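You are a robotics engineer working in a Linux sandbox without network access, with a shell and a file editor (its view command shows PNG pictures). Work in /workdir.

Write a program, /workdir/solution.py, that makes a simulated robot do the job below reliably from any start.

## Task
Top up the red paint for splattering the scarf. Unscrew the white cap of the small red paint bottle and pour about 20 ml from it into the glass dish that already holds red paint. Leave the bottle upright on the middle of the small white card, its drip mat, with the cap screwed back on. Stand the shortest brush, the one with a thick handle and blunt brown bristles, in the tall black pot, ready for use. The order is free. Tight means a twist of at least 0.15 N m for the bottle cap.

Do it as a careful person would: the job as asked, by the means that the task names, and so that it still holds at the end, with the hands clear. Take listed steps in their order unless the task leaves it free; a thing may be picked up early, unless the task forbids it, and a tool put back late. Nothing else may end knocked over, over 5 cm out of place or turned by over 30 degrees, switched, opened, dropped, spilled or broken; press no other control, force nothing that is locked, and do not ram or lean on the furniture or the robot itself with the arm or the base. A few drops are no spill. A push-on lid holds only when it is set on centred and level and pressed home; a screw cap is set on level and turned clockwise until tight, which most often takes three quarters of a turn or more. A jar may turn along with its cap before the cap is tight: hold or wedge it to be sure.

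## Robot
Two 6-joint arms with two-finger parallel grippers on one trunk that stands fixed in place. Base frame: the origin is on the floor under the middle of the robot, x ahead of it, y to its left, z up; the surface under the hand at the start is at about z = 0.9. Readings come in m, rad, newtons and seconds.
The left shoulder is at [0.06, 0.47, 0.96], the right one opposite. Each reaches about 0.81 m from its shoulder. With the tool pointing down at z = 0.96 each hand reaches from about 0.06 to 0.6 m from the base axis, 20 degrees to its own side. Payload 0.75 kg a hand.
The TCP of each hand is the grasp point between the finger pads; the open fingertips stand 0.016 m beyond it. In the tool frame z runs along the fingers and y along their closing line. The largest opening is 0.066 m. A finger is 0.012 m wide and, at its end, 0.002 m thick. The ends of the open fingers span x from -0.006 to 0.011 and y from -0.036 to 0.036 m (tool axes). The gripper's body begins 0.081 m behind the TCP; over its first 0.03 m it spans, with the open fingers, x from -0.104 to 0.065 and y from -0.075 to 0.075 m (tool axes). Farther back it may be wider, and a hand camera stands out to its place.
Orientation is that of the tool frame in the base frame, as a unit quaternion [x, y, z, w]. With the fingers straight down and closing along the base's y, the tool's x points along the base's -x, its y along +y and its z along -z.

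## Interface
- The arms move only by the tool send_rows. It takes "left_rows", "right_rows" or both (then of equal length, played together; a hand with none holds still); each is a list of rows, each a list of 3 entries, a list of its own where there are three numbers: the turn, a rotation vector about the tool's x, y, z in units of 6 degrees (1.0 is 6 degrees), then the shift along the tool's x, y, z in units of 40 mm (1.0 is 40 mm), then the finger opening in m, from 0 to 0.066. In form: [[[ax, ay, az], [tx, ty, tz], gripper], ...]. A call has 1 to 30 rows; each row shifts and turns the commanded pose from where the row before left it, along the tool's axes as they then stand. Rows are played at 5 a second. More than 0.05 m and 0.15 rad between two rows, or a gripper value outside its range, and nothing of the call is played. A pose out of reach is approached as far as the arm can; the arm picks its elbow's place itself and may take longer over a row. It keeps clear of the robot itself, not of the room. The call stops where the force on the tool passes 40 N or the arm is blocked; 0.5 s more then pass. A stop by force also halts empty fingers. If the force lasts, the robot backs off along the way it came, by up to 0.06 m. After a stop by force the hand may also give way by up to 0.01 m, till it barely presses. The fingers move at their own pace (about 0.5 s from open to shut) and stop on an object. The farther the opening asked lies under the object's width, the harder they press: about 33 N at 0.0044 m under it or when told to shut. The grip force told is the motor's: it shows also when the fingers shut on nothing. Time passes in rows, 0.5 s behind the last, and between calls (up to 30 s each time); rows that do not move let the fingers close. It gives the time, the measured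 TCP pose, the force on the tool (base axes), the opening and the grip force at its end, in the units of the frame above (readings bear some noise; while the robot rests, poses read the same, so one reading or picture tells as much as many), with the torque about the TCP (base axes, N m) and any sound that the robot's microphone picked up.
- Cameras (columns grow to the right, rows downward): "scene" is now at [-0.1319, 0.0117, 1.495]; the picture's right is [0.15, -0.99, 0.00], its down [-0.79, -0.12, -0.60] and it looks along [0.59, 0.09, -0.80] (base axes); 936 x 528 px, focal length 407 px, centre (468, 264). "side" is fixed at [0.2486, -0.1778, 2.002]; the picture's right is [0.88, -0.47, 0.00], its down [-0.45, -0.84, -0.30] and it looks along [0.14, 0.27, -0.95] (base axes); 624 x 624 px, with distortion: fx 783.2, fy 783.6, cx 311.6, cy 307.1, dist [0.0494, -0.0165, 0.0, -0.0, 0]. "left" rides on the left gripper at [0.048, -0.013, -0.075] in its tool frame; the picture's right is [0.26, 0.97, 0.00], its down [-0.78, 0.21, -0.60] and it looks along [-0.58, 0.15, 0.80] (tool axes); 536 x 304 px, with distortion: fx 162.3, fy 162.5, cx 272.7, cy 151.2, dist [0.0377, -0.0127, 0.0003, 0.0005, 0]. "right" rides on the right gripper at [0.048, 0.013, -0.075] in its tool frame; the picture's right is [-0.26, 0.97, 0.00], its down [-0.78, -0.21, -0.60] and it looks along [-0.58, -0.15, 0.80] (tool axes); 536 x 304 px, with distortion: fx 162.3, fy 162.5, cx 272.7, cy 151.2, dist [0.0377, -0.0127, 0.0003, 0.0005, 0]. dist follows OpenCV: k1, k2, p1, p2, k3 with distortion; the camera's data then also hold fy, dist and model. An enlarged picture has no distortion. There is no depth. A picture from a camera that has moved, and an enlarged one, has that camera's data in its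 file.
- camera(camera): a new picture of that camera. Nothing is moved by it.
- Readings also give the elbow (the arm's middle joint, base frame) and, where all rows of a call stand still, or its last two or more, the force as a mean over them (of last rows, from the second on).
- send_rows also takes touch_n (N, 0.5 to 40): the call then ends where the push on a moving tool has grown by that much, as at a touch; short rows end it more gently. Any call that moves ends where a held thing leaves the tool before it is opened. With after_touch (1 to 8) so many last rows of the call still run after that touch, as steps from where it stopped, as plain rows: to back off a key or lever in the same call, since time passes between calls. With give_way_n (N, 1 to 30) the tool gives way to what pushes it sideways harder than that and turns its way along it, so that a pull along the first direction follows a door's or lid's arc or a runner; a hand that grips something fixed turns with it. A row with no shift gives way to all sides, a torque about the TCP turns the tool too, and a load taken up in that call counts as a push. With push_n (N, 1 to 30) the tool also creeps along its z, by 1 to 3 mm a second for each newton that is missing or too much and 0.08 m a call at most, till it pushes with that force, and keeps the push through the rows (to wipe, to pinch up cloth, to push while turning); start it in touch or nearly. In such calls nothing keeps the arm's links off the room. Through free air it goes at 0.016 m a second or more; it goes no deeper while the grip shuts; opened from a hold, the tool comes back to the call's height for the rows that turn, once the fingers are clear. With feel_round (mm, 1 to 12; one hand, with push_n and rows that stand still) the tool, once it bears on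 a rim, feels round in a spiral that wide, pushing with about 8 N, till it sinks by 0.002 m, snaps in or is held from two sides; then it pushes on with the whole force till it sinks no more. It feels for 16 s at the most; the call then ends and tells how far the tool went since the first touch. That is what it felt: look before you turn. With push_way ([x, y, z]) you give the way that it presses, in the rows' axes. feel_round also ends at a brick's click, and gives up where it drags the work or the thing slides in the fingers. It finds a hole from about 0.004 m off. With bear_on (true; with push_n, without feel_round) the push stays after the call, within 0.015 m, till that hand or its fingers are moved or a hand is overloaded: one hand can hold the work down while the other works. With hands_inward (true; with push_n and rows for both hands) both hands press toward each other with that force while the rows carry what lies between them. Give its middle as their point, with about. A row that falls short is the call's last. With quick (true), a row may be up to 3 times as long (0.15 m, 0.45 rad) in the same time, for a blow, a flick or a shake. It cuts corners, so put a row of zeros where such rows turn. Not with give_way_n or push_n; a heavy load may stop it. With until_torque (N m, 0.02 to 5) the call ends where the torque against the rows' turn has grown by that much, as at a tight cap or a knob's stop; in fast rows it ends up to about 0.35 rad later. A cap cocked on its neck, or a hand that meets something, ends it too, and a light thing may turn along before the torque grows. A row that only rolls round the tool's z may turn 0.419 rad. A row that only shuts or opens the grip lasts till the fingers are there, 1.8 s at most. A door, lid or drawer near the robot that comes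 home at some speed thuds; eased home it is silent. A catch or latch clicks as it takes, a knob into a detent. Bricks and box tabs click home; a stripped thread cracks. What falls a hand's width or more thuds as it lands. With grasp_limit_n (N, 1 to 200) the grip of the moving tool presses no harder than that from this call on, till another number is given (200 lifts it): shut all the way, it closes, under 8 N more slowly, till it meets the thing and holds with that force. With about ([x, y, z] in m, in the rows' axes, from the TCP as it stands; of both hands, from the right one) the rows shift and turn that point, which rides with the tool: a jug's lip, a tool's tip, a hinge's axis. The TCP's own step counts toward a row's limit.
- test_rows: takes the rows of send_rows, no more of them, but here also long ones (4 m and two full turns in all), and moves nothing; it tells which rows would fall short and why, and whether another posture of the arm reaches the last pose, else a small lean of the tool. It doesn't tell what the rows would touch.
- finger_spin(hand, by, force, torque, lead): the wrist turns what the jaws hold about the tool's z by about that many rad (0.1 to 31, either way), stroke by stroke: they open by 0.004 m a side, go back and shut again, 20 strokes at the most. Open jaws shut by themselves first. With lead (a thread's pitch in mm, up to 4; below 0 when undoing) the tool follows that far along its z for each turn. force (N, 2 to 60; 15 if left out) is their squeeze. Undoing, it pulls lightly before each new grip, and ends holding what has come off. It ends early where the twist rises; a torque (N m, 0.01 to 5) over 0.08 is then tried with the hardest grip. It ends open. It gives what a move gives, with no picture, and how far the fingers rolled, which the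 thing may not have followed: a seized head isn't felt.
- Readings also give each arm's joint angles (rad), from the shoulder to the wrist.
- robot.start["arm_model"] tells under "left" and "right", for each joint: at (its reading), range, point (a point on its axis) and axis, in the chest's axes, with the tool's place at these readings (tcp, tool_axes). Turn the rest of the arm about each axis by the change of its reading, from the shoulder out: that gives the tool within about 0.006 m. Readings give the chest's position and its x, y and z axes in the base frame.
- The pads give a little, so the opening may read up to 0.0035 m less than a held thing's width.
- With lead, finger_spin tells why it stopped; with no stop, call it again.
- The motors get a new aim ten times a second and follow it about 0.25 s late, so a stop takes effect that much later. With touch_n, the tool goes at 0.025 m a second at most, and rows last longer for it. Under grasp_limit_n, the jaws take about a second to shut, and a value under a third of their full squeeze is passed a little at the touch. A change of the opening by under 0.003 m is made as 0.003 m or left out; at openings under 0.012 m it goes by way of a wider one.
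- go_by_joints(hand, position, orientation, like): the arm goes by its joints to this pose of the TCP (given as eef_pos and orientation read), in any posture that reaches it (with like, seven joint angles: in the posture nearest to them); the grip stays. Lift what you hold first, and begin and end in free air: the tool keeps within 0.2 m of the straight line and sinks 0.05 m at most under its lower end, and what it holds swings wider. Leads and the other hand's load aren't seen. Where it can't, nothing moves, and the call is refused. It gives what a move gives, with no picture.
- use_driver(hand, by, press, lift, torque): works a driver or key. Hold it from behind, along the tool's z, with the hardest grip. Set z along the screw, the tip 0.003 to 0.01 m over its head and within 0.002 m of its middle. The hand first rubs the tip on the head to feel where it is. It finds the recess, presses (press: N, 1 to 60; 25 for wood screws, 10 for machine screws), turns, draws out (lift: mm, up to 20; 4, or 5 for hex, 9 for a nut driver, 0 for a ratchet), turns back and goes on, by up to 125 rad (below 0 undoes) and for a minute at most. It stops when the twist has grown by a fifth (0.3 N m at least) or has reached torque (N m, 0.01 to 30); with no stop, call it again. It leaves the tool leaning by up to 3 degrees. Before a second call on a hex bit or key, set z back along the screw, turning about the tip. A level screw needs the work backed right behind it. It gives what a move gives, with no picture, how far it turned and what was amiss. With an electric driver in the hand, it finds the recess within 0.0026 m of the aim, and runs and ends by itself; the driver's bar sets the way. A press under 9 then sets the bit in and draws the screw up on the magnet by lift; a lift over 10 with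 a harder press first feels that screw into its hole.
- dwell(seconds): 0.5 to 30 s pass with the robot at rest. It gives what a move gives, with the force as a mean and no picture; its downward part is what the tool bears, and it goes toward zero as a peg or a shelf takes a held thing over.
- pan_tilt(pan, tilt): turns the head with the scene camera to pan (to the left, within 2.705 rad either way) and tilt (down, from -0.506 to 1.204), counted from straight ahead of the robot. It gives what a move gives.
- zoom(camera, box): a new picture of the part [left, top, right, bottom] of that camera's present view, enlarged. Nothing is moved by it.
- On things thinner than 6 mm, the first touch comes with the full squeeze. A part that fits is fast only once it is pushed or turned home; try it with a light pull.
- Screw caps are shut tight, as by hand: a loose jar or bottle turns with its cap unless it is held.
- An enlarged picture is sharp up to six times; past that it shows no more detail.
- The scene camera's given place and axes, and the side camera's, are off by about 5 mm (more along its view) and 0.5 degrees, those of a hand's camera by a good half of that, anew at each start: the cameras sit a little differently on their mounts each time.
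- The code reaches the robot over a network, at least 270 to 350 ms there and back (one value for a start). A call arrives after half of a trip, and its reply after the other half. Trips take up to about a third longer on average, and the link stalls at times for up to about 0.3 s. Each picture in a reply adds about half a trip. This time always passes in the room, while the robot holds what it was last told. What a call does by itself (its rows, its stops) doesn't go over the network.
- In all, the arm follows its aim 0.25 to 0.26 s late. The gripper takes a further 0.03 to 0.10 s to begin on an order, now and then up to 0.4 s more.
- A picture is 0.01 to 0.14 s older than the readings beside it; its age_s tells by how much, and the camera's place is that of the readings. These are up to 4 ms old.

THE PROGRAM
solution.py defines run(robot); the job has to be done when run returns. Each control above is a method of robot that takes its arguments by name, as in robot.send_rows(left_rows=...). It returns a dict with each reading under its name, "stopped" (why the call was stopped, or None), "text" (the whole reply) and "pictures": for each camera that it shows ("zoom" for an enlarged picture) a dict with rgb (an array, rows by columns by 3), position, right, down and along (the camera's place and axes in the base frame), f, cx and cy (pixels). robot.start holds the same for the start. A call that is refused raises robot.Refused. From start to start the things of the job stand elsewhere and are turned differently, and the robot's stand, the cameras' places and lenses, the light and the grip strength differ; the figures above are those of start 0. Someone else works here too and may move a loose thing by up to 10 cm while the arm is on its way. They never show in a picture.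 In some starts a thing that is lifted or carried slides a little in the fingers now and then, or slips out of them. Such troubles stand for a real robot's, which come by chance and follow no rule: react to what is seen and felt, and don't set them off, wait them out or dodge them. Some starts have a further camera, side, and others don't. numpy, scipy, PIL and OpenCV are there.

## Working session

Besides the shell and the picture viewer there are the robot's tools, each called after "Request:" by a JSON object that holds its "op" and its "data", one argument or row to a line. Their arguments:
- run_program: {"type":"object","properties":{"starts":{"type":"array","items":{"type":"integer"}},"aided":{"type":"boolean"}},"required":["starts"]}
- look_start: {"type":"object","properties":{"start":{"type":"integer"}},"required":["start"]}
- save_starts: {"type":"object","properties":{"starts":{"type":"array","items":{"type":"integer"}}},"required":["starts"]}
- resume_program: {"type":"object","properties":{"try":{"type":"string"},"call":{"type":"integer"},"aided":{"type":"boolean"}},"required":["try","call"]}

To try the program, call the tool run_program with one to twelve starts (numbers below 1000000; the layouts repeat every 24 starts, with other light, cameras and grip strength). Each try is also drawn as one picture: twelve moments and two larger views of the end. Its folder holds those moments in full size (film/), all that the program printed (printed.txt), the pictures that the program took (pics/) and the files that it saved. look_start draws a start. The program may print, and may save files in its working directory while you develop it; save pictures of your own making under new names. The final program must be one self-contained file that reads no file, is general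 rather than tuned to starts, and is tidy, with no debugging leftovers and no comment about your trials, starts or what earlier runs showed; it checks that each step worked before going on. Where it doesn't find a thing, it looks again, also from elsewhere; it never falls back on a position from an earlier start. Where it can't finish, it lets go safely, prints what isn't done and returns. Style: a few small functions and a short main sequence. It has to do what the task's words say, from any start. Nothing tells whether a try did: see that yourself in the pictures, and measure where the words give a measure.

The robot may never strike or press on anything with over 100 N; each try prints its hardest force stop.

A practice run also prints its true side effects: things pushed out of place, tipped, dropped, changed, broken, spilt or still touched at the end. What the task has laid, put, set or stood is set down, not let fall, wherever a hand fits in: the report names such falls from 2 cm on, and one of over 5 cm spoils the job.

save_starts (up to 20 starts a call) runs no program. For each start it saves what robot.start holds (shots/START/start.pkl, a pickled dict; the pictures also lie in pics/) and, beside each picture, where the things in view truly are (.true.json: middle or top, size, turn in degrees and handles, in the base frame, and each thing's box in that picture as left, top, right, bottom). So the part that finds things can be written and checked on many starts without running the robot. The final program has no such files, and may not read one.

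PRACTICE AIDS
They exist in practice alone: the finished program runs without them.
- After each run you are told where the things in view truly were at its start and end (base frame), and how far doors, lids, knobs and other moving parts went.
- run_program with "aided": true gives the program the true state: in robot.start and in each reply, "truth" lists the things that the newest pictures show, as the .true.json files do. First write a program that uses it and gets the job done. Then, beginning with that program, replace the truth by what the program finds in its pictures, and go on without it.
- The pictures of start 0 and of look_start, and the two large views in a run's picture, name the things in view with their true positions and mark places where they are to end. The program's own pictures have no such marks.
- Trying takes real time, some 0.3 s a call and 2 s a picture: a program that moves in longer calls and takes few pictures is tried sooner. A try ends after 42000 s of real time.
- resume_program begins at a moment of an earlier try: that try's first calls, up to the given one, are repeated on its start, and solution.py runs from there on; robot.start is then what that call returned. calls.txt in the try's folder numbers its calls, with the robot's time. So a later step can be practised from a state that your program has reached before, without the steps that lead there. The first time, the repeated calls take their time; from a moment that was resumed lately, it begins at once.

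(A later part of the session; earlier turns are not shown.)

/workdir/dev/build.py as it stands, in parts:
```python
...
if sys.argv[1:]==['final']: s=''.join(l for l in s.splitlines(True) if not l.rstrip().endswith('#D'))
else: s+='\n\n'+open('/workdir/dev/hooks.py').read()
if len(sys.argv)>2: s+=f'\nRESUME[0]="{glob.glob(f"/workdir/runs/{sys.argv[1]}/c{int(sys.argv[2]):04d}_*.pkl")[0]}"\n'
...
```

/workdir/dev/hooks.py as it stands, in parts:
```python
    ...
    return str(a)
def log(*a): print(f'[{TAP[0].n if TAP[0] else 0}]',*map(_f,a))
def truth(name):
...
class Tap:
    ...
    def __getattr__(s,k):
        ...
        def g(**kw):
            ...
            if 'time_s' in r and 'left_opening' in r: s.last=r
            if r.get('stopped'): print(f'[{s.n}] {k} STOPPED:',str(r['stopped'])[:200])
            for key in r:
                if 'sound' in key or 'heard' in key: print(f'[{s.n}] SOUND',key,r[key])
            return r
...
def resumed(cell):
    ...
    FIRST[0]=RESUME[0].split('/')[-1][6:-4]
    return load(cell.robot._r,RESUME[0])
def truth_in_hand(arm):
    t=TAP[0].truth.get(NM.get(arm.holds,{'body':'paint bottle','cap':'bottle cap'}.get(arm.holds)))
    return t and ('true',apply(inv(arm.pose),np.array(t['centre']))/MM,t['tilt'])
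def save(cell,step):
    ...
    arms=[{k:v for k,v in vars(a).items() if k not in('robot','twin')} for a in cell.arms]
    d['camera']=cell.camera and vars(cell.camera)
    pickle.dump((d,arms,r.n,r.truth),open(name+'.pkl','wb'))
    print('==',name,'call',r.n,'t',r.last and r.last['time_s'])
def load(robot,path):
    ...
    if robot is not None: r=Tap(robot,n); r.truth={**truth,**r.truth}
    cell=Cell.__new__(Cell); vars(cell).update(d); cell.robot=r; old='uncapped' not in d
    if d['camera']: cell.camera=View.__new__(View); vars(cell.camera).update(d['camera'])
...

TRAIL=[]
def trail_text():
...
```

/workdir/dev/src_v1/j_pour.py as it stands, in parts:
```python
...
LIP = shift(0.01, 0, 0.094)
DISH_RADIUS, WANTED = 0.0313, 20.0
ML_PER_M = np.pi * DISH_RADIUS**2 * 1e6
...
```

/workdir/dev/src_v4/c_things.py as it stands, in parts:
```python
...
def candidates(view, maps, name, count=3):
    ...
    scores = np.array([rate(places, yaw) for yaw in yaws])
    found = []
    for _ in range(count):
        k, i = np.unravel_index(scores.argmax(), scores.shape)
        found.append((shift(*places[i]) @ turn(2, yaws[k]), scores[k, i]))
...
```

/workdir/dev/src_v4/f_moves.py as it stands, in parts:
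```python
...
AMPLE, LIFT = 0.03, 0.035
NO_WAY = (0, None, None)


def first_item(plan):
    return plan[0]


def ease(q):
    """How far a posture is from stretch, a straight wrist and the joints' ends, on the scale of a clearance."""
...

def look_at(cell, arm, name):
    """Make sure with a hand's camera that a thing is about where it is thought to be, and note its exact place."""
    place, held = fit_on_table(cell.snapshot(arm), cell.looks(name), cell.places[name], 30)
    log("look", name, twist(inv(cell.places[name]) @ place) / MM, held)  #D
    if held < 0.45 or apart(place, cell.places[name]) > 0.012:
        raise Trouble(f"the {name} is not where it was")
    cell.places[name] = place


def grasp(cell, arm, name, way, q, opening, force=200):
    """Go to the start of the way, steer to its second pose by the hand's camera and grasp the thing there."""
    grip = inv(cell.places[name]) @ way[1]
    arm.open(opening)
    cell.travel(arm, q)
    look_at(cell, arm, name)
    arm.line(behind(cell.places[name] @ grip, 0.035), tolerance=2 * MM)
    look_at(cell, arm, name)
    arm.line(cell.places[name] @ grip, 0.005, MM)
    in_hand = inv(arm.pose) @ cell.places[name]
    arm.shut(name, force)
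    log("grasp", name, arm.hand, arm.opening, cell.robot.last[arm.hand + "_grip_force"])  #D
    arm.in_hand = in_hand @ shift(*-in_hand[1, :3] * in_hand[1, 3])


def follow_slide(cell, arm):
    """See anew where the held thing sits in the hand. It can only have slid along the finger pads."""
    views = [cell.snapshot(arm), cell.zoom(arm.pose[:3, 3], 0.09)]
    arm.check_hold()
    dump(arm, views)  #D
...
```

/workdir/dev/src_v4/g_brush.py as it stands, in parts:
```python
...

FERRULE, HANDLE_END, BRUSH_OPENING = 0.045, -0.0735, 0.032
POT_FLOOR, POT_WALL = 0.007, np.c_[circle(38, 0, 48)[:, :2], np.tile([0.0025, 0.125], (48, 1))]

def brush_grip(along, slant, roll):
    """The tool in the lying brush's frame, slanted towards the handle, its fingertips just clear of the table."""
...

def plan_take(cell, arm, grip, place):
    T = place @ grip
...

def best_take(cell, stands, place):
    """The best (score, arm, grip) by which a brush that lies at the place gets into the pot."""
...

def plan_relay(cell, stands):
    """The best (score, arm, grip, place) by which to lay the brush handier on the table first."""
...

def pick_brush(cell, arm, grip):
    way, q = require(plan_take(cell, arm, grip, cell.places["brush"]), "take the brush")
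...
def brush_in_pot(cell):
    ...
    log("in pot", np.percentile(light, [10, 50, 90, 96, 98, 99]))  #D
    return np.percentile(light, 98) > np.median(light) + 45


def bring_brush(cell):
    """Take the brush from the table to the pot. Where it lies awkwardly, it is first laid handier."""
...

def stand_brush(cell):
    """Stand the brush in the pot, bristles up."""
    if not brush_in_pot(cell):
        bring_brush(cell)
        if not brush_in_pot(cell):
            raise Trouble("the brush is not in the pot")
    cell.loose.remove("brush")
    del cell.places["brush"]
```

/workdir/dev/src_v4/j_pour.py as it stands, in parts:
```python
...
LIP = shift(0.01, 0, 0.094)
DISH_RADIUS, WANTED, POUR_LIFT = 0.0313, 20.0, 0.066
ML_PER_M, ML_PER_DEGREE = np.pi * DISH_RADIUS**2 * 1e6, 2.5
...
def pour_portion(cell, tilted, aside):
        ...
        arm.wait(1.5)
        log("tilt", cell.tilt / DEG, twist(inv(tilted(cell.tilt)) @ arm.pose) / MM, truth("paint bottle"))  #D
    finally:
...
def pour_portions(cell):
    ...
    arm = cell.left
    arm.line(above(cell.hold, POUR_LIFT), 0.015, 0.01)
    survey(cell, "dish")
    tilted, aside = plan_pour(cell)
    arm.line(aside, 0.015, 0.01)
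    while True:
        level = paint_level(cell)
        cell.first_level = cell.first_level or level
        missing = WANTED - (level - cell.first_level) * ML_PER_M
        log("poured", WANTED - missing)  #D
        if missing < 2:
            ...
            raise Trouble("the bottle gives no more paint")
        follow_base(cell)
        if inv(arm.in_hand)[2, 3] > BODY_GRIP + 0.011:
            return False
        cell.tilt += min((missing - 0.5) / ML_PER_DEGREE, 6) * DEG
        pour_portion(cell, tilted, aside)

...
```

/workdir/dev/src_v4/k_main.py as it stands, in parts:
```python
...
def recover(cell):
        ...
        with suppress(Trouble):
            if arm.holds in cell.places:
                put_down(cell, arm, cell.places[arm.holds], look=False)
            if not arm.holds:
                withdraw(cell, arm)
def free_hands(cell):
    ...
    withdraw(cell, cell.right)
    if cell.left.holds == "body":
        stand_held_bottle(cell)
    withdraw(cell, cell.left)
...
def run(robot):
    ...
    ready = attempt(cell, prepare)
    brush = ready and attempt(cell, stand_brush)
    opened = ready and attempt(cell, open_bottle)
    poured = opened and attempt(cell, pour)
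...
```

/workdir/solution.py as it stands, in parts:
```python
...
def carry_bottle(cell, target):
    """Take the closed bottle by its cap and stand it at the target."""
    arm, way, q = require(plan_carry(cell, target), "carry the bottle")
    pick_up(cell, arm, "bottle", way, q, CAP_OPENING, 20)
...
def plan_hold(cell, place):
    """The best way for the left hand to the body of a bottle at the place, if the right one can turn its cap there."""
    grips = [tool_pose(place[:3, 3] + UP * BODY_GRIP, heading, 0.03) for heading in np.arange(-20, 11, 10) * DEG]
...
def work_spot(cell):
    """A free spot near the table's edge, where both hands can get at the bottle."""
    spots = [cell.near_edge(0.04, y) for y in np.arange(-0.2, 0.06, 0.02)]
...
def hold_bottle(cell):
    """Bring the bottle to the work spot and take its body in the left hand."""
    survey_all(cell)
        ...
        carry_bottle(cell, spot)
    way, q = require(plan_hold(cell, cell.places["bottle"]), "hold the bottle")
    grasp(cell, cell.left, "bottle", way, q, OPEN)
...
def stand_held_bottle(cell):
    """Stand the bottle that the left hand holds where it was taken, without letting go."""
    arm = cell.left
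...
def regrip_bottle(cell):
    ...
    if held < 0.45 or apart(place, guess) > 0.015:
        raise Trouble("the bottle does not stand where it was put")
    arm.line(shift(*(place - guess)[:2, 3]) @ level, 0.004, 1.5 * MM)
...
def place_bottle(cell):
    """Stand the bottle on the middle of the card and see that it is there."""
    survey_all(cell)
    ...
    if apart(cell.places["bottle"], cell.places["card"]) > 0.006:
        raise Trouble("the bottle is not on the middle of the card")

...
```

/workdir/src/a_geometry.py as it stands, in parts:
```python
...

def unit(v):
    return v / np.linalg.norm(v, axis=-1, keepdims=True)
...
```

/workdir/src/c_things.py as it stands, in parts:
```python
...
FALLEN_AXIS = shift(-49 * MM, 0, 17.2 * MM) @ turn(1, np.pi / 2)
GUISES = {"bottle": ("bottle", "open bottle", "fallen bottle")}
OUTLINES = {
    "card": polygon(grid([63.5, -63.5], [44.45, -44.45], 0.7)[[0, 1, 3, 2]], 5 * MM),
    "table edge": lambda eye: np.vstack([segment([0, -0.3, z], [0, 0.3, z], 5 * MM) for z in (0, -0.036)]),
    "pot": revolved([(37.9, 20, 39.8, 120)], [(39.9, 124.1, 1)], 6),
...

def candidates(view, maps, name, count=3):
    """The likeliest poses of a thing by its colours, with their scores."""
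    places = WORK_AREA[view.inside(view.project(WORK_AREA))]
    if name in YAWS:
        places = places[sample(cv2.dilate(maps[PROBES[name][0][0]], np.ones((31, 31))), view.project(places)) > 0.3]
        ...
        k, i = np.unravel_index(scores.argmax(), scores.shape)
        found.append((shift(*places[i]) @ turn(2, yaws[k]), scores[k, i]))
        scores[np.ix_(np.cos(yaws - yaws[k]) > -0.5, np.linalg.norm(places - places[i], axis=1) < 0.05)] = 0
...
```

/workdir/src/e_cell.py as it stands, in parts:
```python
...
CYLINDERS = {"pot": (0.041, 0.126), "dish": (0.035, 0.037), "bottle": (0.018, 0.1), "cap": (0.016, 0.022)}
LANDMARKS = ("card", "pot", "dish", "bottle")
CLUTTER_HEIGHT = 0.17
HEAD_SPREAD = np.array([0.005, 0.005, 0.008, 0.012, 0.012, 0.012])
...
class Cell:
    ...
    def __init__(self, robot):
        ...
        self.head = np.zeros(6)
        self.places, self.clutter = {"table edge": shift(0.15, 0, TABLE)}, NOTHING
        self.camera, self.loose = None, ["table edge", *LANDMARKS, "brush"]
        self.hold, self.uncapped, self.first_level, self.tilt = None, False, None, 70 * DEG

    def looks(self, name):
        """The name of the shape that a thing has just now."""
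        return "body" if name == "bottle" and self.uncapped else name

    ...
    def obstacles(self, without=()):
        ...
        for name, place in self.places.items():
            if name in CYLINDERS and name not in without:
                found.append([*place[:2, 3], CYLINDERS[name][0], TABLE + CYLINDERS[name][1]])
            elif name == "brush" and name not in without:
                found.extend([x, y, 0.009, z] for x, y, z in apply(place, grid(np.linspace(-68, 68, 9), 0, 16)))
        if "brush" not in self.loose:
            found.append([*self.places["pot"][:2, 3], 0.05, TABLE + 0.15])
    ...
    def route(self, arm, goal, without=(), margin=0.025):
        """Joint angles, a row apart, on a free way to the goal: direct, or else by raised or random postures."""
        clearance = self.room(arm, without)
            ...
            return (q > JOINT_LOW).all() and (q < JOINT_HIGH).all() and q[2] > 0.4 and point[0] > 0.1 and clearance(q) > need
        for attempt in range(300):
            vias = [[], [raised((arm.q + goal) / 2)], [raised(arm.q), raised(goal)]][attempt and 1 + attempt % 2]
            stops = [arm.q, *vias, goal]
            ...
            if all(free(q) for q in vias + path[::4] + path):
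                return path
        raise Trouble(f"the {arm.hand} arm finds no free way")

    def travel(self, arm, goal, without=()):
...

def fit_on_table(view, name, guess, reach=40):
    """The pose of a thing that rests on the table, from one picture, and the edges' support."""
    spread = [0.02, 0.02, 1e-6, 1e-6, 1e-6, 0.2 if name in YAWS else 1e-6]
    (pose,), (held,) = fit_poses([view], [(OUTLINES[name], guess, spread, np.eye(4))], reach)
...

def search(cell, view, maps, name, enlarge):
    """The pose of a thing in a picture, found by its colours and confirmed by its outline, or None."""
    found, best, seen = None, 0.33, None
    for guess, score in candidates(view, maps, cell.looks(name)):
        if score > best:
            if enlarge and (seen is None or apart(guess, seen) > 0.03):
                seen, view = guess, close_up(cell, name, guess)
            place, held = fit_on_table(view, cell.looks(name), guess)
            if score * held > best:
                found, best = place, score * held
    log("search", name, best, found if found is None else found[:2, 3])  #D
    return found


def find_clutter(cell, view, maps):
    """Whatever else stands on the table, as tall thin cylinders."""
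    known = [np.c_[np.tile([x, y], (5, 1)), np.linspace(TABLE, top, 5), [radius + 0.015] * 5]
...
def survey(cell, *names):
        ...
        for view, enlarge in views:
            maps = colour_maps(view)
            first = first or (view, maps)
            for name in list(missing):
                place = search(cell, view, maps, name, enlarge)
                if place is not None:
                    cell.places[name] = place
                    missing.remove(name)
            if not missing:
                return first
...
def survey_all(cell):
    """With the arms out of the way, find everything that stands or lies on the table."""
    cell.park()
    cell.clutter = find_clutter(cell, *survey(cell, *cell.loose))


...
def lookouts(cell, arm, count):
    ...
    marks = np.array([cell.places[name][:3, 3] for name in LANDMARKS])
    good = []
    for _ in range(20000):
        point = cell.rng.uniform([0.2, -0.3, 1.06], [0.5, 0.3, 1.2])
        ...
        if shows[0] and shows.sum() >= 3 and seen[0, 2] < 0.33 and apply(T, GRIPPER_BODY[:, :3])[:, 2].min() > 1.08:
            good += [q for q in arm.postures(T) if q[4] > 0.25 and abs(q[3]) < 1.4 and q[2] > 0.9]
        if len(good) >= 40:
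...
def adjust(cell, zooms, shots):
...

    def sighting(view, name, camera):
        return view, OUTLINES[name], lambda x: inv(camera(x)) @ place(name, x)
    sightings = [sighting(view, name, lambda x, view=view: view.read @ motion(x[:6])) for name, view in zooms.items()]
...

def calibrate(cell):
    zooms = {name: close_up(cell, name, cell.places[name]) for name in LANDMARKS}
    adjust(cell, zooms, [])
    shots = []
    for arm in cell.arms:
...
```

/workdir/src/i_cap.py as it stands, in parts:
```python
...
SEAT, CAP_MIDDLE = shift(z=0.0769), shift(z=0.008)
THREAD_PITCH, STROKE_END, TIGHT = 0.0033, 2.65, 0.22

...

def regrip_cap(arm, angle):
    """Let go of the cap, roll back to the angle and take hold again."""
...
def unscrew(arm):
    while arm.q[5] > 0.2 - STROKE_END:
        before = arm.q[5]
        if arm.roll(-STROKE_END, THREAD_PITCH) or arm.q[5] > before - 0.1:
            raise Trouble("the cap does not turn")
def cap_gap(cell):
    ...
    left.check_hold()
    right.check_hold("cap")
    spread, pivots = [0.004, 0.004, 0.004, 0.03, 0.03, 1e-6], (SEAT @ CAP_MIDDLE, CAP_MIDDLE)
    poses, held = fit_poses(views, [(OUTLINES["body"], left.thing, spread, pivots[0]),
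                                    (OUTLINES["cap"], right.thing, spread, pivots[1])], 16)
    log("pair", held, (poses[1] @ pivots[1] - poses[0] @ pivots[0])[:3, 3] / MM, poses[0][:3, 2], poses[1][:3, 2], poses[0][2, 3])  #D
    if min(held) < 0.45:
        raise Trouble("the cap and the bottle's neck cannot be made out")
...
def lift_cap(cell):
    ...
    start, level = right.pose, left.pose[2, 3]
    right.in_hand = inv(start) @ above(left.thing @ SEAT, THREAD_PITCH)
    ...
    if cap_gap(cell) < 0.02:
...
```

```bash
cd /workdir/dev && python - <<'E'
from ed import *
edit('c_things.py',
'''def candidates(view, maps, name, count=3):
    """The likeliest poses of a thing by its colours, with their scores."""
    places = WORK_AREA[view.inside(view.project(WORK_AREA))]
''','''def candidates(view, maps, name, places, count=3):
    """The likeliest poses of a thing at any of the places by its colours, each as (score, name, pose)."""
    places = places[view.inside(view.project(places))]
''',
'found.append((shift(*places[i]) @ turn(2, yaws[k]), scores[k, i]))','found.append((scores[k, i], name, shift(*places[i]) @ turn(2, yaws[k])))')
edit('a_geometry.py','''def unit(v):''','''def first_item(plan):
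    return plan[0]


def unit(v):''')
edit('e_cell.py',
'''CLUTTER_HEIGHT = 0.17''','''CLUTTER_HEIGHT, FARTHEST = 0.17, 0.46''',
'''        self.places, self.clutter = {"table edge": shift(0.15, 0, TABLE)}, NOTHING
        self.camera, self.loose = None, ["table edge", *LANDMARKS, "brush"]
        self.hold, self.uncapped, self.first_level, self.tilt = None, False, None, 70 * DEG
''','''        self.places, self.shapes, self.clutter = {"table edge": shift(0.15, 0, TABLE)}, {}, NOTHING
        self.camera, self.earlier, self.loose = None, None, ["table edge", *LANDMARKS, "brush"]
        self.spot, self.grip, self.first_level, self.tilt = None, None, None, 70 * DEG
''',
'''        return "body" if name == "bottle" and self.uncapped else name''','''        return self.shapes.get(name, name)''',
'''            if name in CYLINDERS and name not in without:
                found.append([*place[:2, 3], CYLINDERS[name][0], TABLE + CYLINDERS[name][1]])
            elif name == "brush" and name not in without:
                found.extend([x, y, 0.009, z] for x, y, z in apply(place, grid(np.linspace(-68, 68, 9), 0, 16)))
''','''            if name not in without and self.looks(name) in LYING:
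                found.extend([x, y, r + 2 * MM, z + r] for x, y, z, r in carry(place, SHAPES[self.looks(name)]))
            elif name not in without and name in CYLINDERS:
                found.append([*place[:2, 3], CYLINDERS[name][0], TABLE + CYLINDERS[name][1]])
''',
'''LANDMARKS = (''','''LYING = {"brush": 0.007, "fallen bottle": 0.0172}
LANDMARKS = (''',
'''        """Joint angles, a row apart, on a free way to the goal: direct, or else by raised or random postures."""''',
'''        """Joint angles, a row apart, on a free way to the goal: direct, or else the shortest of a few by raised postures."""''',
'''        for attempt in range(300):
''','''        found = []
        for attempt in range(300):
''',
'''                return path
        raise Trouble(f"the {arm.hand} arm finds no free way")
''','''                found.append(path)
            if found and (attempt == 0 or len(found) > 3):
                break
        if not found:
            raise Trouble(f"the {arm.hand} arm finds no free way")
        return min(found, key=len)
''',
'''def fit_on_table(view, name, guess, reach=40):
    """The pose of a thing that rests on the table, from one picture, and the edges' support."""
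    spread = [0.02, 0.02, 1e-6,''','''def fit_on_table(view, name, guess, reach=40, doubt=(0.02, 0.02)):
    """The pose of a thing that rests on the table, from one picture, and the edges' support."""
    spread = [*doubt, 1e-6,''',
'''            maps = colour_maps(view)
            first = first or (view, maps)
            for name in list(missing):
                place = search(cell, view, maps, name, enlarge)
                if place is not None:
                    cell.places[name] = place
                    missing.remove(name)
''','''            maps = colour_maps(view, None if first else cell.earlier)
            first = first or (view, maps)
            missing = [name for name in missing if not search(cell, view, maps, name, enlarge)]
''',
'''    cell.clutter = find_clutter(cell, *survey(cell, *cell.loose))
''','''    view, maps = survey(cell, *cell.loose)
    cell.clutter = find_clutter(cell, view, maps)
    if "brush" in cell.loose:
        ends = view.project(apply(cell.places["brush"], grid([-72, 72], 0, 8))).astype(int)
        cv2.line(view.lab, *ends.tolist(), (0, 0, 0), 12)
        cell.earlier = view
''',
'''    """With the arms out of the way, find everything that stands or lies on the table."""''',
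'''    """With the arms out of the way, find everything on the table. The picture is kept, with the brush blacked out."""''',
'''    good = []
''','''    good, clearance = [], cell.room(arm)
''',
'''abs(q[3]) < 1.4 and q[2] > 0.9]''','''abs(q[3]) < 1.4 and q[2] > 0.9 and clearance(q) > 0.025]''',
'''    def sighting(view, name, camera):
        return view, OUTLINES[name]''','''    def sighting(view, name, camera):
        return view, OUTLINES[cell.looks(name)]''',
'''def calibrate(cell):
''','''def calibrate(cell):
    """Look at the landmarks with all cameras, giving the tall pot a wide berth while the arms' errors are unknown."""
    cell.clutter = np.vstack([cell.clutter, [*cell.places["pot"][:2, 3], 0.15, TABLE + 0.14]])
''')
func('e_cell.py','search','''
def search(cell, view, maps, name, enlarge):
    """Note a thing's shape and place, if a picture shows it by its colours and its outline. Tells whether it does."""
    places = WORK_AREA[apply(inv(cell.places["table edge"]), WORK_AREA)[:, 0] < FARTHEST]
    guesses = [guess for shape in GUISES.get(name, [name]) for guess in candidates(view, maps, shape, places)]
    best, seen = 0.33, None
    for score, shape, guess in sorted(guesses, key=first_item, reverse=True):
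        if score > best:
            if enlarge and (seen is None or apart(guess, seen) > 0.03):
                seen, view = guess, close_up(cell, name, guess)
            place, held = fit_on_table(view, shape, guess)
            if score * held > best:
                best, cell.shapes[name], cell.places[name] = score * held, shape, place
    log("search", cell.looks(name), best, cell.places[name][:2, 3] if best > 0.33 else None)  #D
    return best > 0.33
''')

edit('f_moves.py','''def first_item(plan):
    return plan[0]


''','',
'''NO_WAY = (0, None, None)
''','''NO_WAY = (0, None, None)
# How wide the fingers open for a grip, and the least and the most that they read when shut on it.
JAWS = {"brush": (0.032, 0.007, 0.016), "bottle": (0.054, 0.023, 0.034), "cap": (0.054, 0.025, 0.0305), "body": (OPEN, 0.024, 0.034)}
''')
func('f_moves.py','look_at','''
def look_at(cell, arm, name):
    """Make sure with a hand's camera that a thing is about where it is thought to be, and note its exact place.

    A camera that looks along the table tells the place only sideways.
    """
    doubt = 0.008 if arm.pose[2, 2] < -0.3 else 1e-6, 0.008
    place, held = fit_on_table(cell.snapshot(arm), cell.looks(name), cell.places[name], 30, doubt)
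    log("look", name, twist(inv(cell.places[name]) @ place) / MM, held)  #D
    if held < (0.45 if doubt[0] > MM else 0.3) or apart(place, cell.places[name]) > 0.012:
        raise Trouble(f"the {name} is not where it was")
    cell.places[name] = place


def close_on(cell, arm, name, grip, jaws):
    """Steer by the hand's camera to the grip, a pose in the thing's frame, and shut the fingers; if need be less deep."""
    look_at(cell, arm, name)
    for back in (0, 3 * MM):
        arm.line(behind(cell.places[name] @ grip, back), 0.005, MM)
        in_hand = inv(arm.pose) @ cell.places[name]
        arm.shut()
        log("grasp", name, arm.hand, arm.opening, cell.robot.last[arm.hand + "_grip_force"])  #D
        if JAWS[jaws][1] < arm.opening < JAWS[jaws][2]:
            arm.in_hand = shift(y=-apply(in_hand, grip[:3, 3] * UP)[1]) @ in_hand
            return
        arm.open()
    raise Trouble(f"the {arm.hand} hand missed the {name}")
''')
func('f_moves.py','grasp','''
def grasp(cell, arm, name, way, q, jaws):
    """Go to the start of the way and grasp the thing at its second pose."""
    grip = inv(cell.places[name]) @ way[1]
    arm.open(JAWS[jaws][0])
    cell.travel(arm, q)
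    look_at(cell, arm, name)
    arm.line(behind(cell.places[name] @ grip, 0.035), tolerance=2 * MM)
    close_on(cell, arm, name, grip, jaws)
''')
func('f_moves.py','pick_up','''
def pick_up(cell, arm, name, way, q):
    grasp(cell, arm, name, way, q, name)
    arm.holds = cell.looks(name)
    arm.line(above(arm.pose, LIFT), tolerance=0.01)
    follow_slide(cell, arm)
''')
func('f_moves.py','put_down','''
def kind(shape):
    return shape.split()[-1]


def over_table(T, opening):
    """The tool's pose set a little lower, as far as the fingers stay off the table."""
    fingers = carry(T, hand_balls(opening))
    return above(T, max(-2 * MM, TABLE - (fingers[:, 2] - fingers[:, 3]).min()))


def plan_put(cell, arm, shape, grip, place):
    """The best way to set down a thing held by this grip. One that stands is turned as suits the arm."""
    opening = JAWS[kind(shape)][0]
    ends = [over_table(place @ turn(2, yaw) @ grip, opening) for yaw in ([0] if shape in LYING else np.arange(0, 360, 15) * DEG)]
    ways = [[above(T, LIFT), T, behind(T, 0.07)] for T in ends]
    return best_way(cell, arm, ways, [kind(shape), "table"], opening=opening, loaded=False)


def put_down(cell, arm, place, look=True):
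    """Carry the held thing to a place on the table and set it down."""
    shape = arm.holds
    way, q = require(plan_put(cell, arm, shape, inv(arm.in_hand), place), f"put the {shape} down")
    place = upright(way[1] @ arm.in_hand, place)
    cell.travel(arm, q, [kind(shape)])
    if look:
        follow_slide(cell, arm)
    goal = over_table(arm.tool_for(place), arm.opening)
    arm.line(above(goal, 0.022), tolerance=3 * MM)
    arm.sink(goal)
    cell.shapes[kind(shape)], cell.places[kind(shape)] = shape, place
    let_go(arm)


# ---------------------------------------------------------------- things that lie

def lying_grips(shape, alongs, slants):
    """The tool in a lying thing's frame, slanted towards its -x, the fingertips just clear of the table."""
    grips = []
    for along, slant, roll in product(alongs, np.array(slants) * DEG, (0, np.pi)):
        T = tool_pose([along, 0, LYING[shape]], np.pi, slant, roll) @ shift(-0.004)
        finger = carry(T, FINGER)
        grips.append(T @ shift(z=((finger[:, 2] - finger[:, 3]).min() - MM) / np.sin(slant)))
    return grips


def plan_take(cell, arm, name, grip, place):
    T = place @ grip
    return best_way(cell, arm, [[behind(T, 0.07), T, above(T, LIFT)]], [name, "table"], opening=JAWS[name][0])


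def best_take(cell, name, uses, place):
    """Of the uses, each (score, arm, grip), the best one for a thing that lies at the place."""
    best = NO_WAY
    for score, arm, grip in sorted(uses, key=first_item, reverse=True):
        if score > best[0]:
            best = max(best, (min(score, plan_take(cell, arm, name, grip, place)[0]), arm, grip), key=first_item)
    return best


def plan_relay(cell, name, uses):
    """The best (score, arm, grip, place) by which to lay a thing handier on the table first."""
    shape, best = cell.looks(name), NO_WAY
    takes = [(plan_take(cell, arm, name, grip, cell.places[name])[0], arm, grip)
             for arm in cell.arms for grip in lying_grips(shape, (0.037, -0.015), (70, 90, 110))]
    others = np.vstack([cell.obstacles([name])[1:], [*cell.places["card"][:2, 3], 0.065, TABLE + 0.02]])
    for y, yaw in product(np.arange(-0.3, 0.16, 0.05), np.arange(0, 360, 30) * DEG):
        place = cell.near_edge(0.04 + LYING[shape] + 0.045 * abs(np.cos(yaw)), y) @ turn(2, yaw)
        free = 2 * gaps(carry(place, SHAPES[shape]), others).min()
        onward = min(free, best_take(cell, name, [use for use in uses if use[0] > best[0]], place)[0]) if free > best[0] else 0
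        if onward > best[0]:
            score, arm, grip = best_take(cell, name, takes, place)
            best = max(best, (min(score, onward) - 0.01 * apart(place, cell.places[name]), arm, grip, place), key=first_item)
    return best


def take_lying(cell, name, grips, plan_use):
    """Pick a lying thing up by the grip that best suits its use, and give the arm. One that lies awkwardly is first laid handier."""
    def pick(arm, grip):
        pick_up(cell, arm, name, *require(plan_take(cell, arm, name, grip, cell.places[name]), f"take the {name}"))
        return arm
    uses = [(plan_use(arm, grip)[0], arm, grip) for arm in cell.arms for grip in grips]
    direct = best_take(cell, name, uses, cell.places[name])
    relay = plan_relay(cell, name, uses) if direct[0] < 0.02 else NO_WAY
    log("lying plans", name, direct[0], relay[0])  #D
    if relay[0] > max(1.2 * direct[0], 0):
        put_down(cell, pick(*relay[1:3]), relay[3])
        survey_all(cell)
        direct = best_take(cell, name, uses, cell.places[name])
    return pick(*require(direct, f"take the {name}"))
''')

for f in ('brush_grip','plan_take','best_take','plan_relay','pick_brush','bring_brush'): func('g_brush.py',f,'')
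edit('g_brush.py','FERRULE, HANDLE_END, BRUSH_OPENING = 0.045, -0.0735, 0.032','FERRULE, HANDLE_END, BRUSH_OPENING = 0.045, -0.0735, JAWS["brush"][0]',
'return np.percentile(light, 98) > np.median(light) + 45','return np.percentile(light, 99.3) > np.median(light) + 30')
func('g_brush.py','stand_brush','''
def stand_brush(cell):
    """Stand the brush in the pot, bristles up."""
    if not brush_in_pot(cell):
        survey_all(cell)
        grips = lying_grips("brush", [FERRULE], (55, 66, 78, 90))
        lower_into_pot(cell, take_lying(cell, "brush", grips, lambda arm, grip: plan_stand(cell, arm, grip)))
        if not brush_in_pot(cell):
            raise Trouble("the brush is not in the pot")
    del cell.places["brush"]
''')
E
cat > ../src/h_bottle.py <<'E'
# ---------------------------------------------------------------- carrying and holding the bottle

CAP_GRIP, SHOULDER_GRIP, BODY_GRIP, POUR_LIFT = 0.095, 0.056, 0.04, 0.066


def plan_reach(cell, arm, place, pitch, roll):
    """The best way to reach a bottle standing at the place, by its cap if that is on, and to lift it."""
    point = place[:3, 3] + UP * (CAP_GRIP - 2 * MM if cell.looks("bottle") == "bottle" else SHOULDER_GRIP)
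    grips = [tool_pose(point, bearing(arm.hand, point) + off, pitch, roll) for off in np.arange(-60, 61, 15) * DEG]
    ways = [[behind(T, 0.07), T, above(T, LIFT)] for T in grips]
    return best_way(cell, arm, ways, ["bottle"], opening=JAWS["bottle"][0])


def take_standing(cell, target):
    """Pick the standing bottle up so that it can be stood at the target, and give the arm."""
    plans = []
    for arm, pitch, roll in product([arm for arm in cell.arms if not arm.holds], np.array([80, 65, 50, 35]) * DEG, (0, np.pi)):
        take, put = (plan_reach(cell, arm, place, pitch, roll) for place in (cell.places["bottle"], target))
        plans.append((min(take[0], put[0]) * (1 + 0.1 * pitch), arm, *take[1:]))
    arm, way, q = require(max(plans, key=first_item), "carry the bottle")
    pick_up(cell, arm, "bottle", way, q)
    return arm


def take_fallen(cell, target):
    """Pick the fallen bottle up by its cap so that it can be stood at the target, and give the arm."""
    grips = lying_grips("fallen bottle", [0.044], (35, 45, 55))
    arm = take_lying(cell, "bottle", grips, lambda arm, grip: plan_put(cell, arm, "bottle", inv(FALLEN_AXIS) @ grip, target))
    arm.holds, arm.in_hand = "bottle", arm.in_hand @ FALLEN_AXIS
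    return arm


def carry_bottle(cell, target):
    """Stand the bottle at the target, and see that it stands."""
    take = take_fallen if cell.looks("bottle") in LYING else take_standing
    put_down(cell, take(cell, target), target)
    survey_all(cell)
    if cell.looks("bottle") in LYING:
        raise Trouble("the bottle has fallen over")


def plan_hold(cell, place):
    """The best way for the left hand to the body of a bottle at the place, if the right one can turn its cap there."""
    grips = [tool_pose(place[:3, 3] + UP * BODY_GRIP, heading, 0.03) for heading in np.arange(-20, 11, 10) * DEG]
    score, way, q = best_way(cell, cell.left, [[behind(T, 0.06), T] for T in grips], ["bottle"], opening=OPEN)
    top = tool_pose(place[:3, 3] + UP * CAP_GRIP, 0, np.pi / 2)
    spin = best_way(cell, cell.right, [[above(top, 0.08), top]], ["bottle"], opening=OPEN)[0]
    swept = gaps(np.array([[*top[:3, 3] + UP * 0.1, 0.125]]), cell.obstacles(["bottle"])[1:]).min()
    inset = (inv(cell.places["table edge"]) @ place)[0, 3]
    return min(score, spin, swept, 2 * (inset - 0.02)) + 0.3 * min(score, spin), way, q


def work_spot(cell):
    """A free spot near the table's edge, where both hands can get at the bottle."""
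    spots = [cell.near_edge(0.04, y) for y in np.arange(-0.2, 0.06, 0.02)]
    others = cell.obstacles(["bottle"])[1:]
    return max(spots, key=lambda spot: min(plan_hold(cell, spot)[0], gaps(carry(spot, BOTTLE_BALLS), others).min()))


def hold_bottle(cell):
    """Bring the bottle to the work spot and take its body in the left hand."""
    arm = cell.left
    survey_all(cell)
    spot = work_spot(cell)
    if cell.looks("bottle") in LYING or plan_hold(cell, cell.places["bottle"])[0] < 0.6 * plan_hold(cell, spot)[0]:
        carry_bottle(cell, spot)
    cell.spot = cell.places["bottle"]
    grasp(cell, arm, "bottle", *require(plan_hold(cell, cell.spot), "hold the bottle"), "body")
    arm.holds, arm.stand, cell.grip = "bottle", arm.pose, arm.in_hand


def follow_base(cell):
    """See by where its red begins how far the held bottle has slid along its axis. Tells whether it is still well held."""
    arm, heights = cell.left, np.arange(-40, 24, 0.5)
    view = cell.snapshot(arm)
    arm.check_hold()
    red = redness(view, apply(arm.thing, grid(0, 0, heights))[:, None] + circle(5, 0, 6)).mean(1)
    steps = [red[i:i + 10].mean() - red[i - 16:i].mean() for i in range(16, len(red) - 10)]
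    if max(steps) > 0.3:
        arm.in_hand = arm.in_hand @ shift(z=heights[16 + np.argmax(steps)] * MM)
    down, _, outwards = (arm.in_hand - cell.grip)[:3, 3]
    log("base", down / MM, outwards / MM, max(steps), arm.opening, truth_in_hand(arm))  #D
    return abs(down) < 0.011 and outwards > -0.005


def stand_held_bottle(cell):
    """Stand the bottle that the left hand holds where it was taken, without letting go."""
    arm = cell.left
    if arm.thing[2, 3] > TABLE + 0.01:
        arm.line(above(arm.stand, POUR_LIFT), 0.015, 0.01)
        follow_base(cell)
        goal = shift(*(arm.stand @ (cell.grip - arm.in_hand))[:3, 3]) @ arm.stand
        arm.line(above(goal, 0.018), tolerance=3 * MM)
        arm.sink(above(goal, -0.006))
    arm.check_hold()


def regrip_bottle(cell):
    """Stand the bottle down, see where it stands, and take it afresh as at first."""
    arm = cell.left
    stand_held_bottle(cell)
    stand, guess = arm.stand, shift(*(arm.thing - arm.stand @ cell.grip)[:2, 3]) @ cell.spot
    arm.open()
    place, held = fit_on_table(cell.zoom(guess[:3, 3] + UP * 0.07, 0.06), cell.looks("bottle"), guess)
    log("regrip", (place - guess)[:2, 3] / MM, (place - cell.spot)[:2, 3] / MM, held, truth("paint bottle"))  #D
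    if held < 0.45 or apart(place, guess) > 0.015:
        raise Trouble("the bottle does not stand where it was put")
    arm.line(shift(*(place - cell.spot)[:2, 3]) @ stand, 0.004, 1.5 * MM)
    arm.shut()
    log("regripped", arm.opening)  #D
    arm.check_hold()
    arm.holds, arm.stand, arm.in_hand, cell.places["bottle"] = "bottle", stand, cell.grip, place


def place_bottle(cell):
    """Stand the bottle on the middle of the card and see that it is there."""
    def placed_well():
        log("on card", apart(cell.places["bottle"], cell.places["card"]) / MM)  #D
        return cell.looks("bottle") not in LYING and apart(cell.places["bottle"], cell.places["card"]) < 0.006
    survey_all(cell)
    if not placed_well():
        carry_bottle(cell, cell.places["card"])
    if not placed_well():
        raise Trouble("the bottle is not on the middle of the card")
E
python - <<'E'
from ed import *
edit('i_cap.py',
'THREAD_PITCH, STROKE_END, TIGHT = 0.0033, 2.65, 0.22','THREAD_PITCH, STROKE_END, LONG_STROKE_END, TIGHT = 0.0033, 2.65, 2.9, 0.22',
'''    while arm.q[5] > 0.2 - STROKE_END:
        before = arm.q[5]
        if arm.roll(-STROKE_END, THREAD_PITCH) or arm.q[5] > before - 0.1:''','''    while arm.q[5] > 0.15 - LONG_STROKE_END:
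        before = arm.q[5]
        if arm.roll(-LONG_STROKE_END, THREAD_PITCH) or arm.q[5] > before - 0.05:''',
'right.check_hold("cap")','right.check_hold()',
'OUTLINES["body"]','OUTLINES["open bottle"]',
'if min(held) < 0.45:','if min(held) < 0.38:',
'''    right.in_hand = inv(start) @ above(left.thing @ SEAT, THREAD_PITCH)
''','',
'''    right.holds, cell.uncapped = "cap", True
''','''    right.holds, right.in_hand, cell.shapes["bottle"] = "cap", right.in_hand @ SEAT, "open bottle"
''',
'cell.hold[1, 3] - y','cell.spot[1, 3] - y',
'apart(cell.right.pose, cell.hold) < 0.12','apart(cell.right.pose, cell.spot) < 0.12',
'opening=CAP_OPENING), "take the cap")','opening=JAWS["cap"][0]), "take the cap")',
'pick_up(cell, cell.right, "cap", way, q, CAP_OPENING)','pick_up(cell, cell.right, "cap", way, q)',
'cell.right.holds, cell.uncapped = None, False','cell.right.holds, cell.shapes["bottle"] = None, "bottle"',
'''def tighten(arm):
    """Turn the cap clockwise till it resists, and a little further. Gives the angle that it took."""
    turned = 0
''','''def tighten(cell):
    """Turn the cap clockwise till it resists, and a little further. Gives the angle that it took."""
    arm, turned = cell.right, 0
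''','regrip_cap(arm, 0.2 - STROKE_END)','regrip_cap(cell, 0.2 - STROKE_END)',
'''    if tighten(cell.right) < np.pi or cap_gap(cell) > 0.003:''','''    if tighten(cell) < 3.8 or cap_gap(cell) > 0.007:''')
func('i_cap.py','regrip_cap','''
def regrip_cap(cell, angle):
    """Let go of the cap, roll back to the angle and take hold again, centring on it by sight."""
    arm = cell.right
    arm.open(0.044)
    arm.roll(angle, rate=0.25)
    cell.places["bottle"] = shift(*arm.pose[:2, 3], TABLE)
    close_on(cell, arm, "bottle", shift(z=CAP_GRIP) @ shift(*-arm.pose[:3, 3]) @ arm.pose, "cap")
    arm.in_hand = arm.in_hand @ SEAT
''')
func('i_cap.py','take_cap_off','''
def take_cap_off(cell):
    """Grasp the cap of the held bottle and turn it till it comes off."""
    arm = cell.right
    cell.places["bottle"] = shift(*cell.left.thing[:2, 3], TABLE)
    q = over_bottle(cell, 0.07, LONG_STROKE_END)
    grasp(cell, arm, "bottle", [arm.pose_at(q), above(arm.pose_at(q), -0.07)], q, "cap")
    arm.in_hand = arm.in_hand @ SEAT
    for _ in range(3):
        unscrew(arm)
        if lift_cap(cell):
            return
        regrip_cap(cell, LONG_STROKE_END)
    raise Trouble("the cap does not come off")
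''')
edit('i_cap.py','right.holds, right.in_hand, cell.shapes["bottle"] = "cap", right.in_hand @ SEAT, "open bottle"','right.holds, cell.shapes["bottle"] = "cap", "open bottle"')
func('i_cap.py','open_bottle','''
def open_bottle(cell):
    """Leave the bottle open in the left hand."""
    if not cell.left.holds:
        hold_bottle(cell)
    elif not cell.right.holds and cell.left.thing[2, 3] < TABLE + 0.01:
        neck = apply(shift(*cell.left.thing[:3, 3]), grid(-9, [-3, 0, 3], [82, 86]))
        cell.shapes["bottle"] = "open bottle" if redness(cell.overview(), neck).mean() > 0.5 else "bottle"
        regrip_bottle(cell)
    if cell.looks("bottle") == "bottle":
        take_cap_off(cell)
''')
edit('j_pour.py',
'DISH_RADIUS, WANTED, POUR_LIFT = 0.0313, 20.0, 0.066','DISH_RADIUS, WANTED = 0.0313, 20.0',
'above(cell.hold, POUR_LIFT)','above(arm.stand, POUR_LIFT)',
'''    arm.line(aside, 0.015, 0.01)
''','''    arm.line(aside, 0.015, 0.01)
    missing = np.inf
''',
'''        missing = WANTED - (level - cell.first_level) * ML_PER_M
''','''        before, missing = missing, WANTED - (level - cell.first_level) * ML_PER_M
''',
'''        follow_base(cell)
        if inv(arm.in_hand)[2, 3] > BODY_GRIP + 0.011:
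            return False
        cell.tilt += min((missing - 0.5) / ML_PER_DEGREE, 6) * DEG
''','''        if not follow_base(cell):
            return False
        cell.tilt += np.clip((missing - 0.5) / ML_PER_DEGREE, 1.5 if before - missing < 0.5 else 0, 6) * DEG
''',
'''        regrip_bottle(cell)
    raise Trouble("the bottle keeps''','''        regrip_bottle(cell)
        cell.tilt -= 3 * DEG
    raise Trouble("the bottle keeps''')
edit('k_main.py',
'''            if arm.holds in cell.places:
                put_down(cell, arm, cell.places[arm.holds], look=False)
''','''            if arm.holds and arm.holds != "cap" and arm.stand is None:
                put_down(cell, arm, cell.places[kind(arm.holds)], look=False)
''',
'''    if cell.left.holds == "body":
''','''    if cell.left.stand is not None:
''','tries=4','tries=5',
'''    opened = ready''','''    cell.loose.remove("brush")
    opened = ready''')
E
grep -n 'uncapped\|cell.hold\|CAP_OPENING\|"body"\|WIDTHS' ../src/*.py
```

```text
../src/f_moves.py:6:JAWS = {"brush": (0.032, 0.007, 0.016), "bottle": (0.054, 0.023, 0.034), "cap": (0.054, 0.025, 0.0305), "body": (OPEN, 0.024, 0.034)}
../src/h_bottle.py:68:    grasp(cell, arm, "bottle", *require(plan_hold(cell, cell.spot), "hold the bottle"), "body")
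```

```bash
cd /workdir/dev && python - <<'E'
from ed import *
edit('f_moves.py','arm.in_hand = shift(y=-apply(in_hand, grip[:3, 3] * UP)[1]) @ in_hand','arm.in_hand = shift(y=-(in_hand @ grip)[1, 3]) @ in_hand')
s=open('hooks.py').read()
s=s.replace('''def log(*a): print(f'[{TAP[0].n if TAP[0] else 0}]',*map(_f,a))''','''import builtins as _b
def _w(*a):
    if not TAP[0]: return _b.print(*a)
    with open('log.txt','a') as f: _b.print(*a,file=f)
def log(*a): _w(f'[{TAP[0].n if TAP[0] else 0}]',*map(_f,a))
def print(*a,**k):
    if TAP[0]: _w('!!',*a)
    _b.print(*a,**k)''')
s=s.replace("print(f'[{s.n}] {k} STOPPED:'","_w(f'[{s.n}] {k} STOPPED:'").replace("print(f'[{s.n}] SOUND'","_w(f'[{s.n}] SOUND'").replace("    print('==',name","    _w('==',name")
s=s.replace("    return load(cell.robot._r,RESUME[0])","    cell=load(cell.robot._r,RESUME[0])\n    if 'brush' not in cell.loose: cell.loose.append('brush')\n    return cell")
s=s.replace("""NM.get(arm.holds,{'body':'paint bottle','cap':'bottle cap'}.get(arm.holds)))""","""{**NM,'cap':'bottle cap'}.get(kind(arm.holds or 'x')))""")
s=s.replace("    d['camera']=cell.camera and vars(cell.camera)\n","    d['camera']=cell.camera and vars(cell.camera); d['earlier']=cell.earlier and vars(cell.earlier)\n")
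a=s.index("    cell=Cell.__new__"); b=s.index("TRAIL=[]")
s=s[:a]+'''    cell=Cell.__new__(Cell); vars(cell).update(d); cell.robot=r; old='shapes' not in d
    for k in('camera','earlier'):
        v=None
        if d.get(k): v=View.__new__(View); vars(v).update(d[k])
        setattr(cell,k,v)
    cell.left,cell.right=cell.arms=Arm.__new__(Arm),Arm.__new__(Arm)
    for a,v,t in zip(cell.arms,arms,cell.arms[::-1]): vars(a).update(v); a.robot=r; a.twin=t
    if old:
        cell.shapes={'bottle':'open bottle'} if d.get('uncapped') else {}; cell.spot=cell.places.get('bottle'); cell.grip=cell.left.in_hand
        for a in cell.arms:
            a.width=a.opening; a.stand=None
            if a.holds=='body': a.holds='bottle'; a.stand=d['hold']
    return cell

'''+s[b:]
open('hooks.py','w').write(s)
E
cat > t29.py <<'E'
from pv import *
import time
# dropped brush / fallen bottle, and all ordinary overviews
def test(run,c,name,ref=None):
    cell,tr=cell_at(run,c+30 if c<30 else c); oc,v=overview_before(run,c,cell); e=None
    if ref:
        _,e=overview_before(run,ref,cell); cv2.line(e.lab,*e.project(apply(cell.places['brush'],grid([-72,72],0,8))).astype(int).tolist(),(0,0,0),12)
    t=time.time(); maps=colour_maps(v,e); places=WORK_AREA[apply(inv(cell.places["table edge"]), WORK_AREA)[:, 0] < FARTHEST]
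    gs=sorted([g for s in GUISES.get(name,[name]) for g in candidates(v,maps,s,places)],key=first_item,reverse=True)[:3]
    fits=[fit_on_table(v,s,g) for _,s,g in gs]
    print(run[-2:],c,' | '.join(f'{s} {sc:.2f}x{h:.2f} {np.round(p[:2,3],3)} {np.arctan2(p[1,0],p[0,0])/DEG:.0f}' for (sc,s,g),(p,h) in zip(gs,fits) if sc>.2),f'{time.time()-t:.1f}s')
    return v,maps,gs[0][1],fits[0][0]
ims=[]
for a in (('032_start14',131,'brush',87),('032_start14',131,'brush'),('032_start19',180,'bottle')):
    v,m,s,p=test(*a); ims.append(overlay(v,OUTLINES[s],p))
    if len(a)>3: ims.append(cv2.resize(cv2.cvtColor((m['new']*255).astype(np.uint8),cv2.COLOR_GRAY2BGR)[:,200:728],(400,400)))
show(ims)
for s in range(12,24):
    run=f'032_start{s}'; L=[c for c,t in lines(run,'search brush')]
    test(run,L[0],'brush')
    if len(L)>2 and s!=16: test(run,L[2],'brush',L[1])
for run,oc,c,xy,sc in pickle.load(open('bs.pkl','rb'))[:34:2]:
    if xy is not None: test(run,c,'bottle')
E
python t29.py
```

```text
Traceback (most recent call last):
  File "/workdir/dev/t29.py", line 1, in <module>
    from pv import *
  File "/workdir/dev/pv.py", line 2, in <module>
    from core import *
  File "/workdir/dev/core.py", line 3, in <module>
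    exec(compile(open(_f).read(), _f, 'exec'))
         ~~~~~~~^^^^^^^^^^^^^^^^^^^^^^^^^^^^^
  File "/workdir/src/f_moves.py", line 201
    T = arm.tool_for(place)
IndentationError: unexpected indent
```

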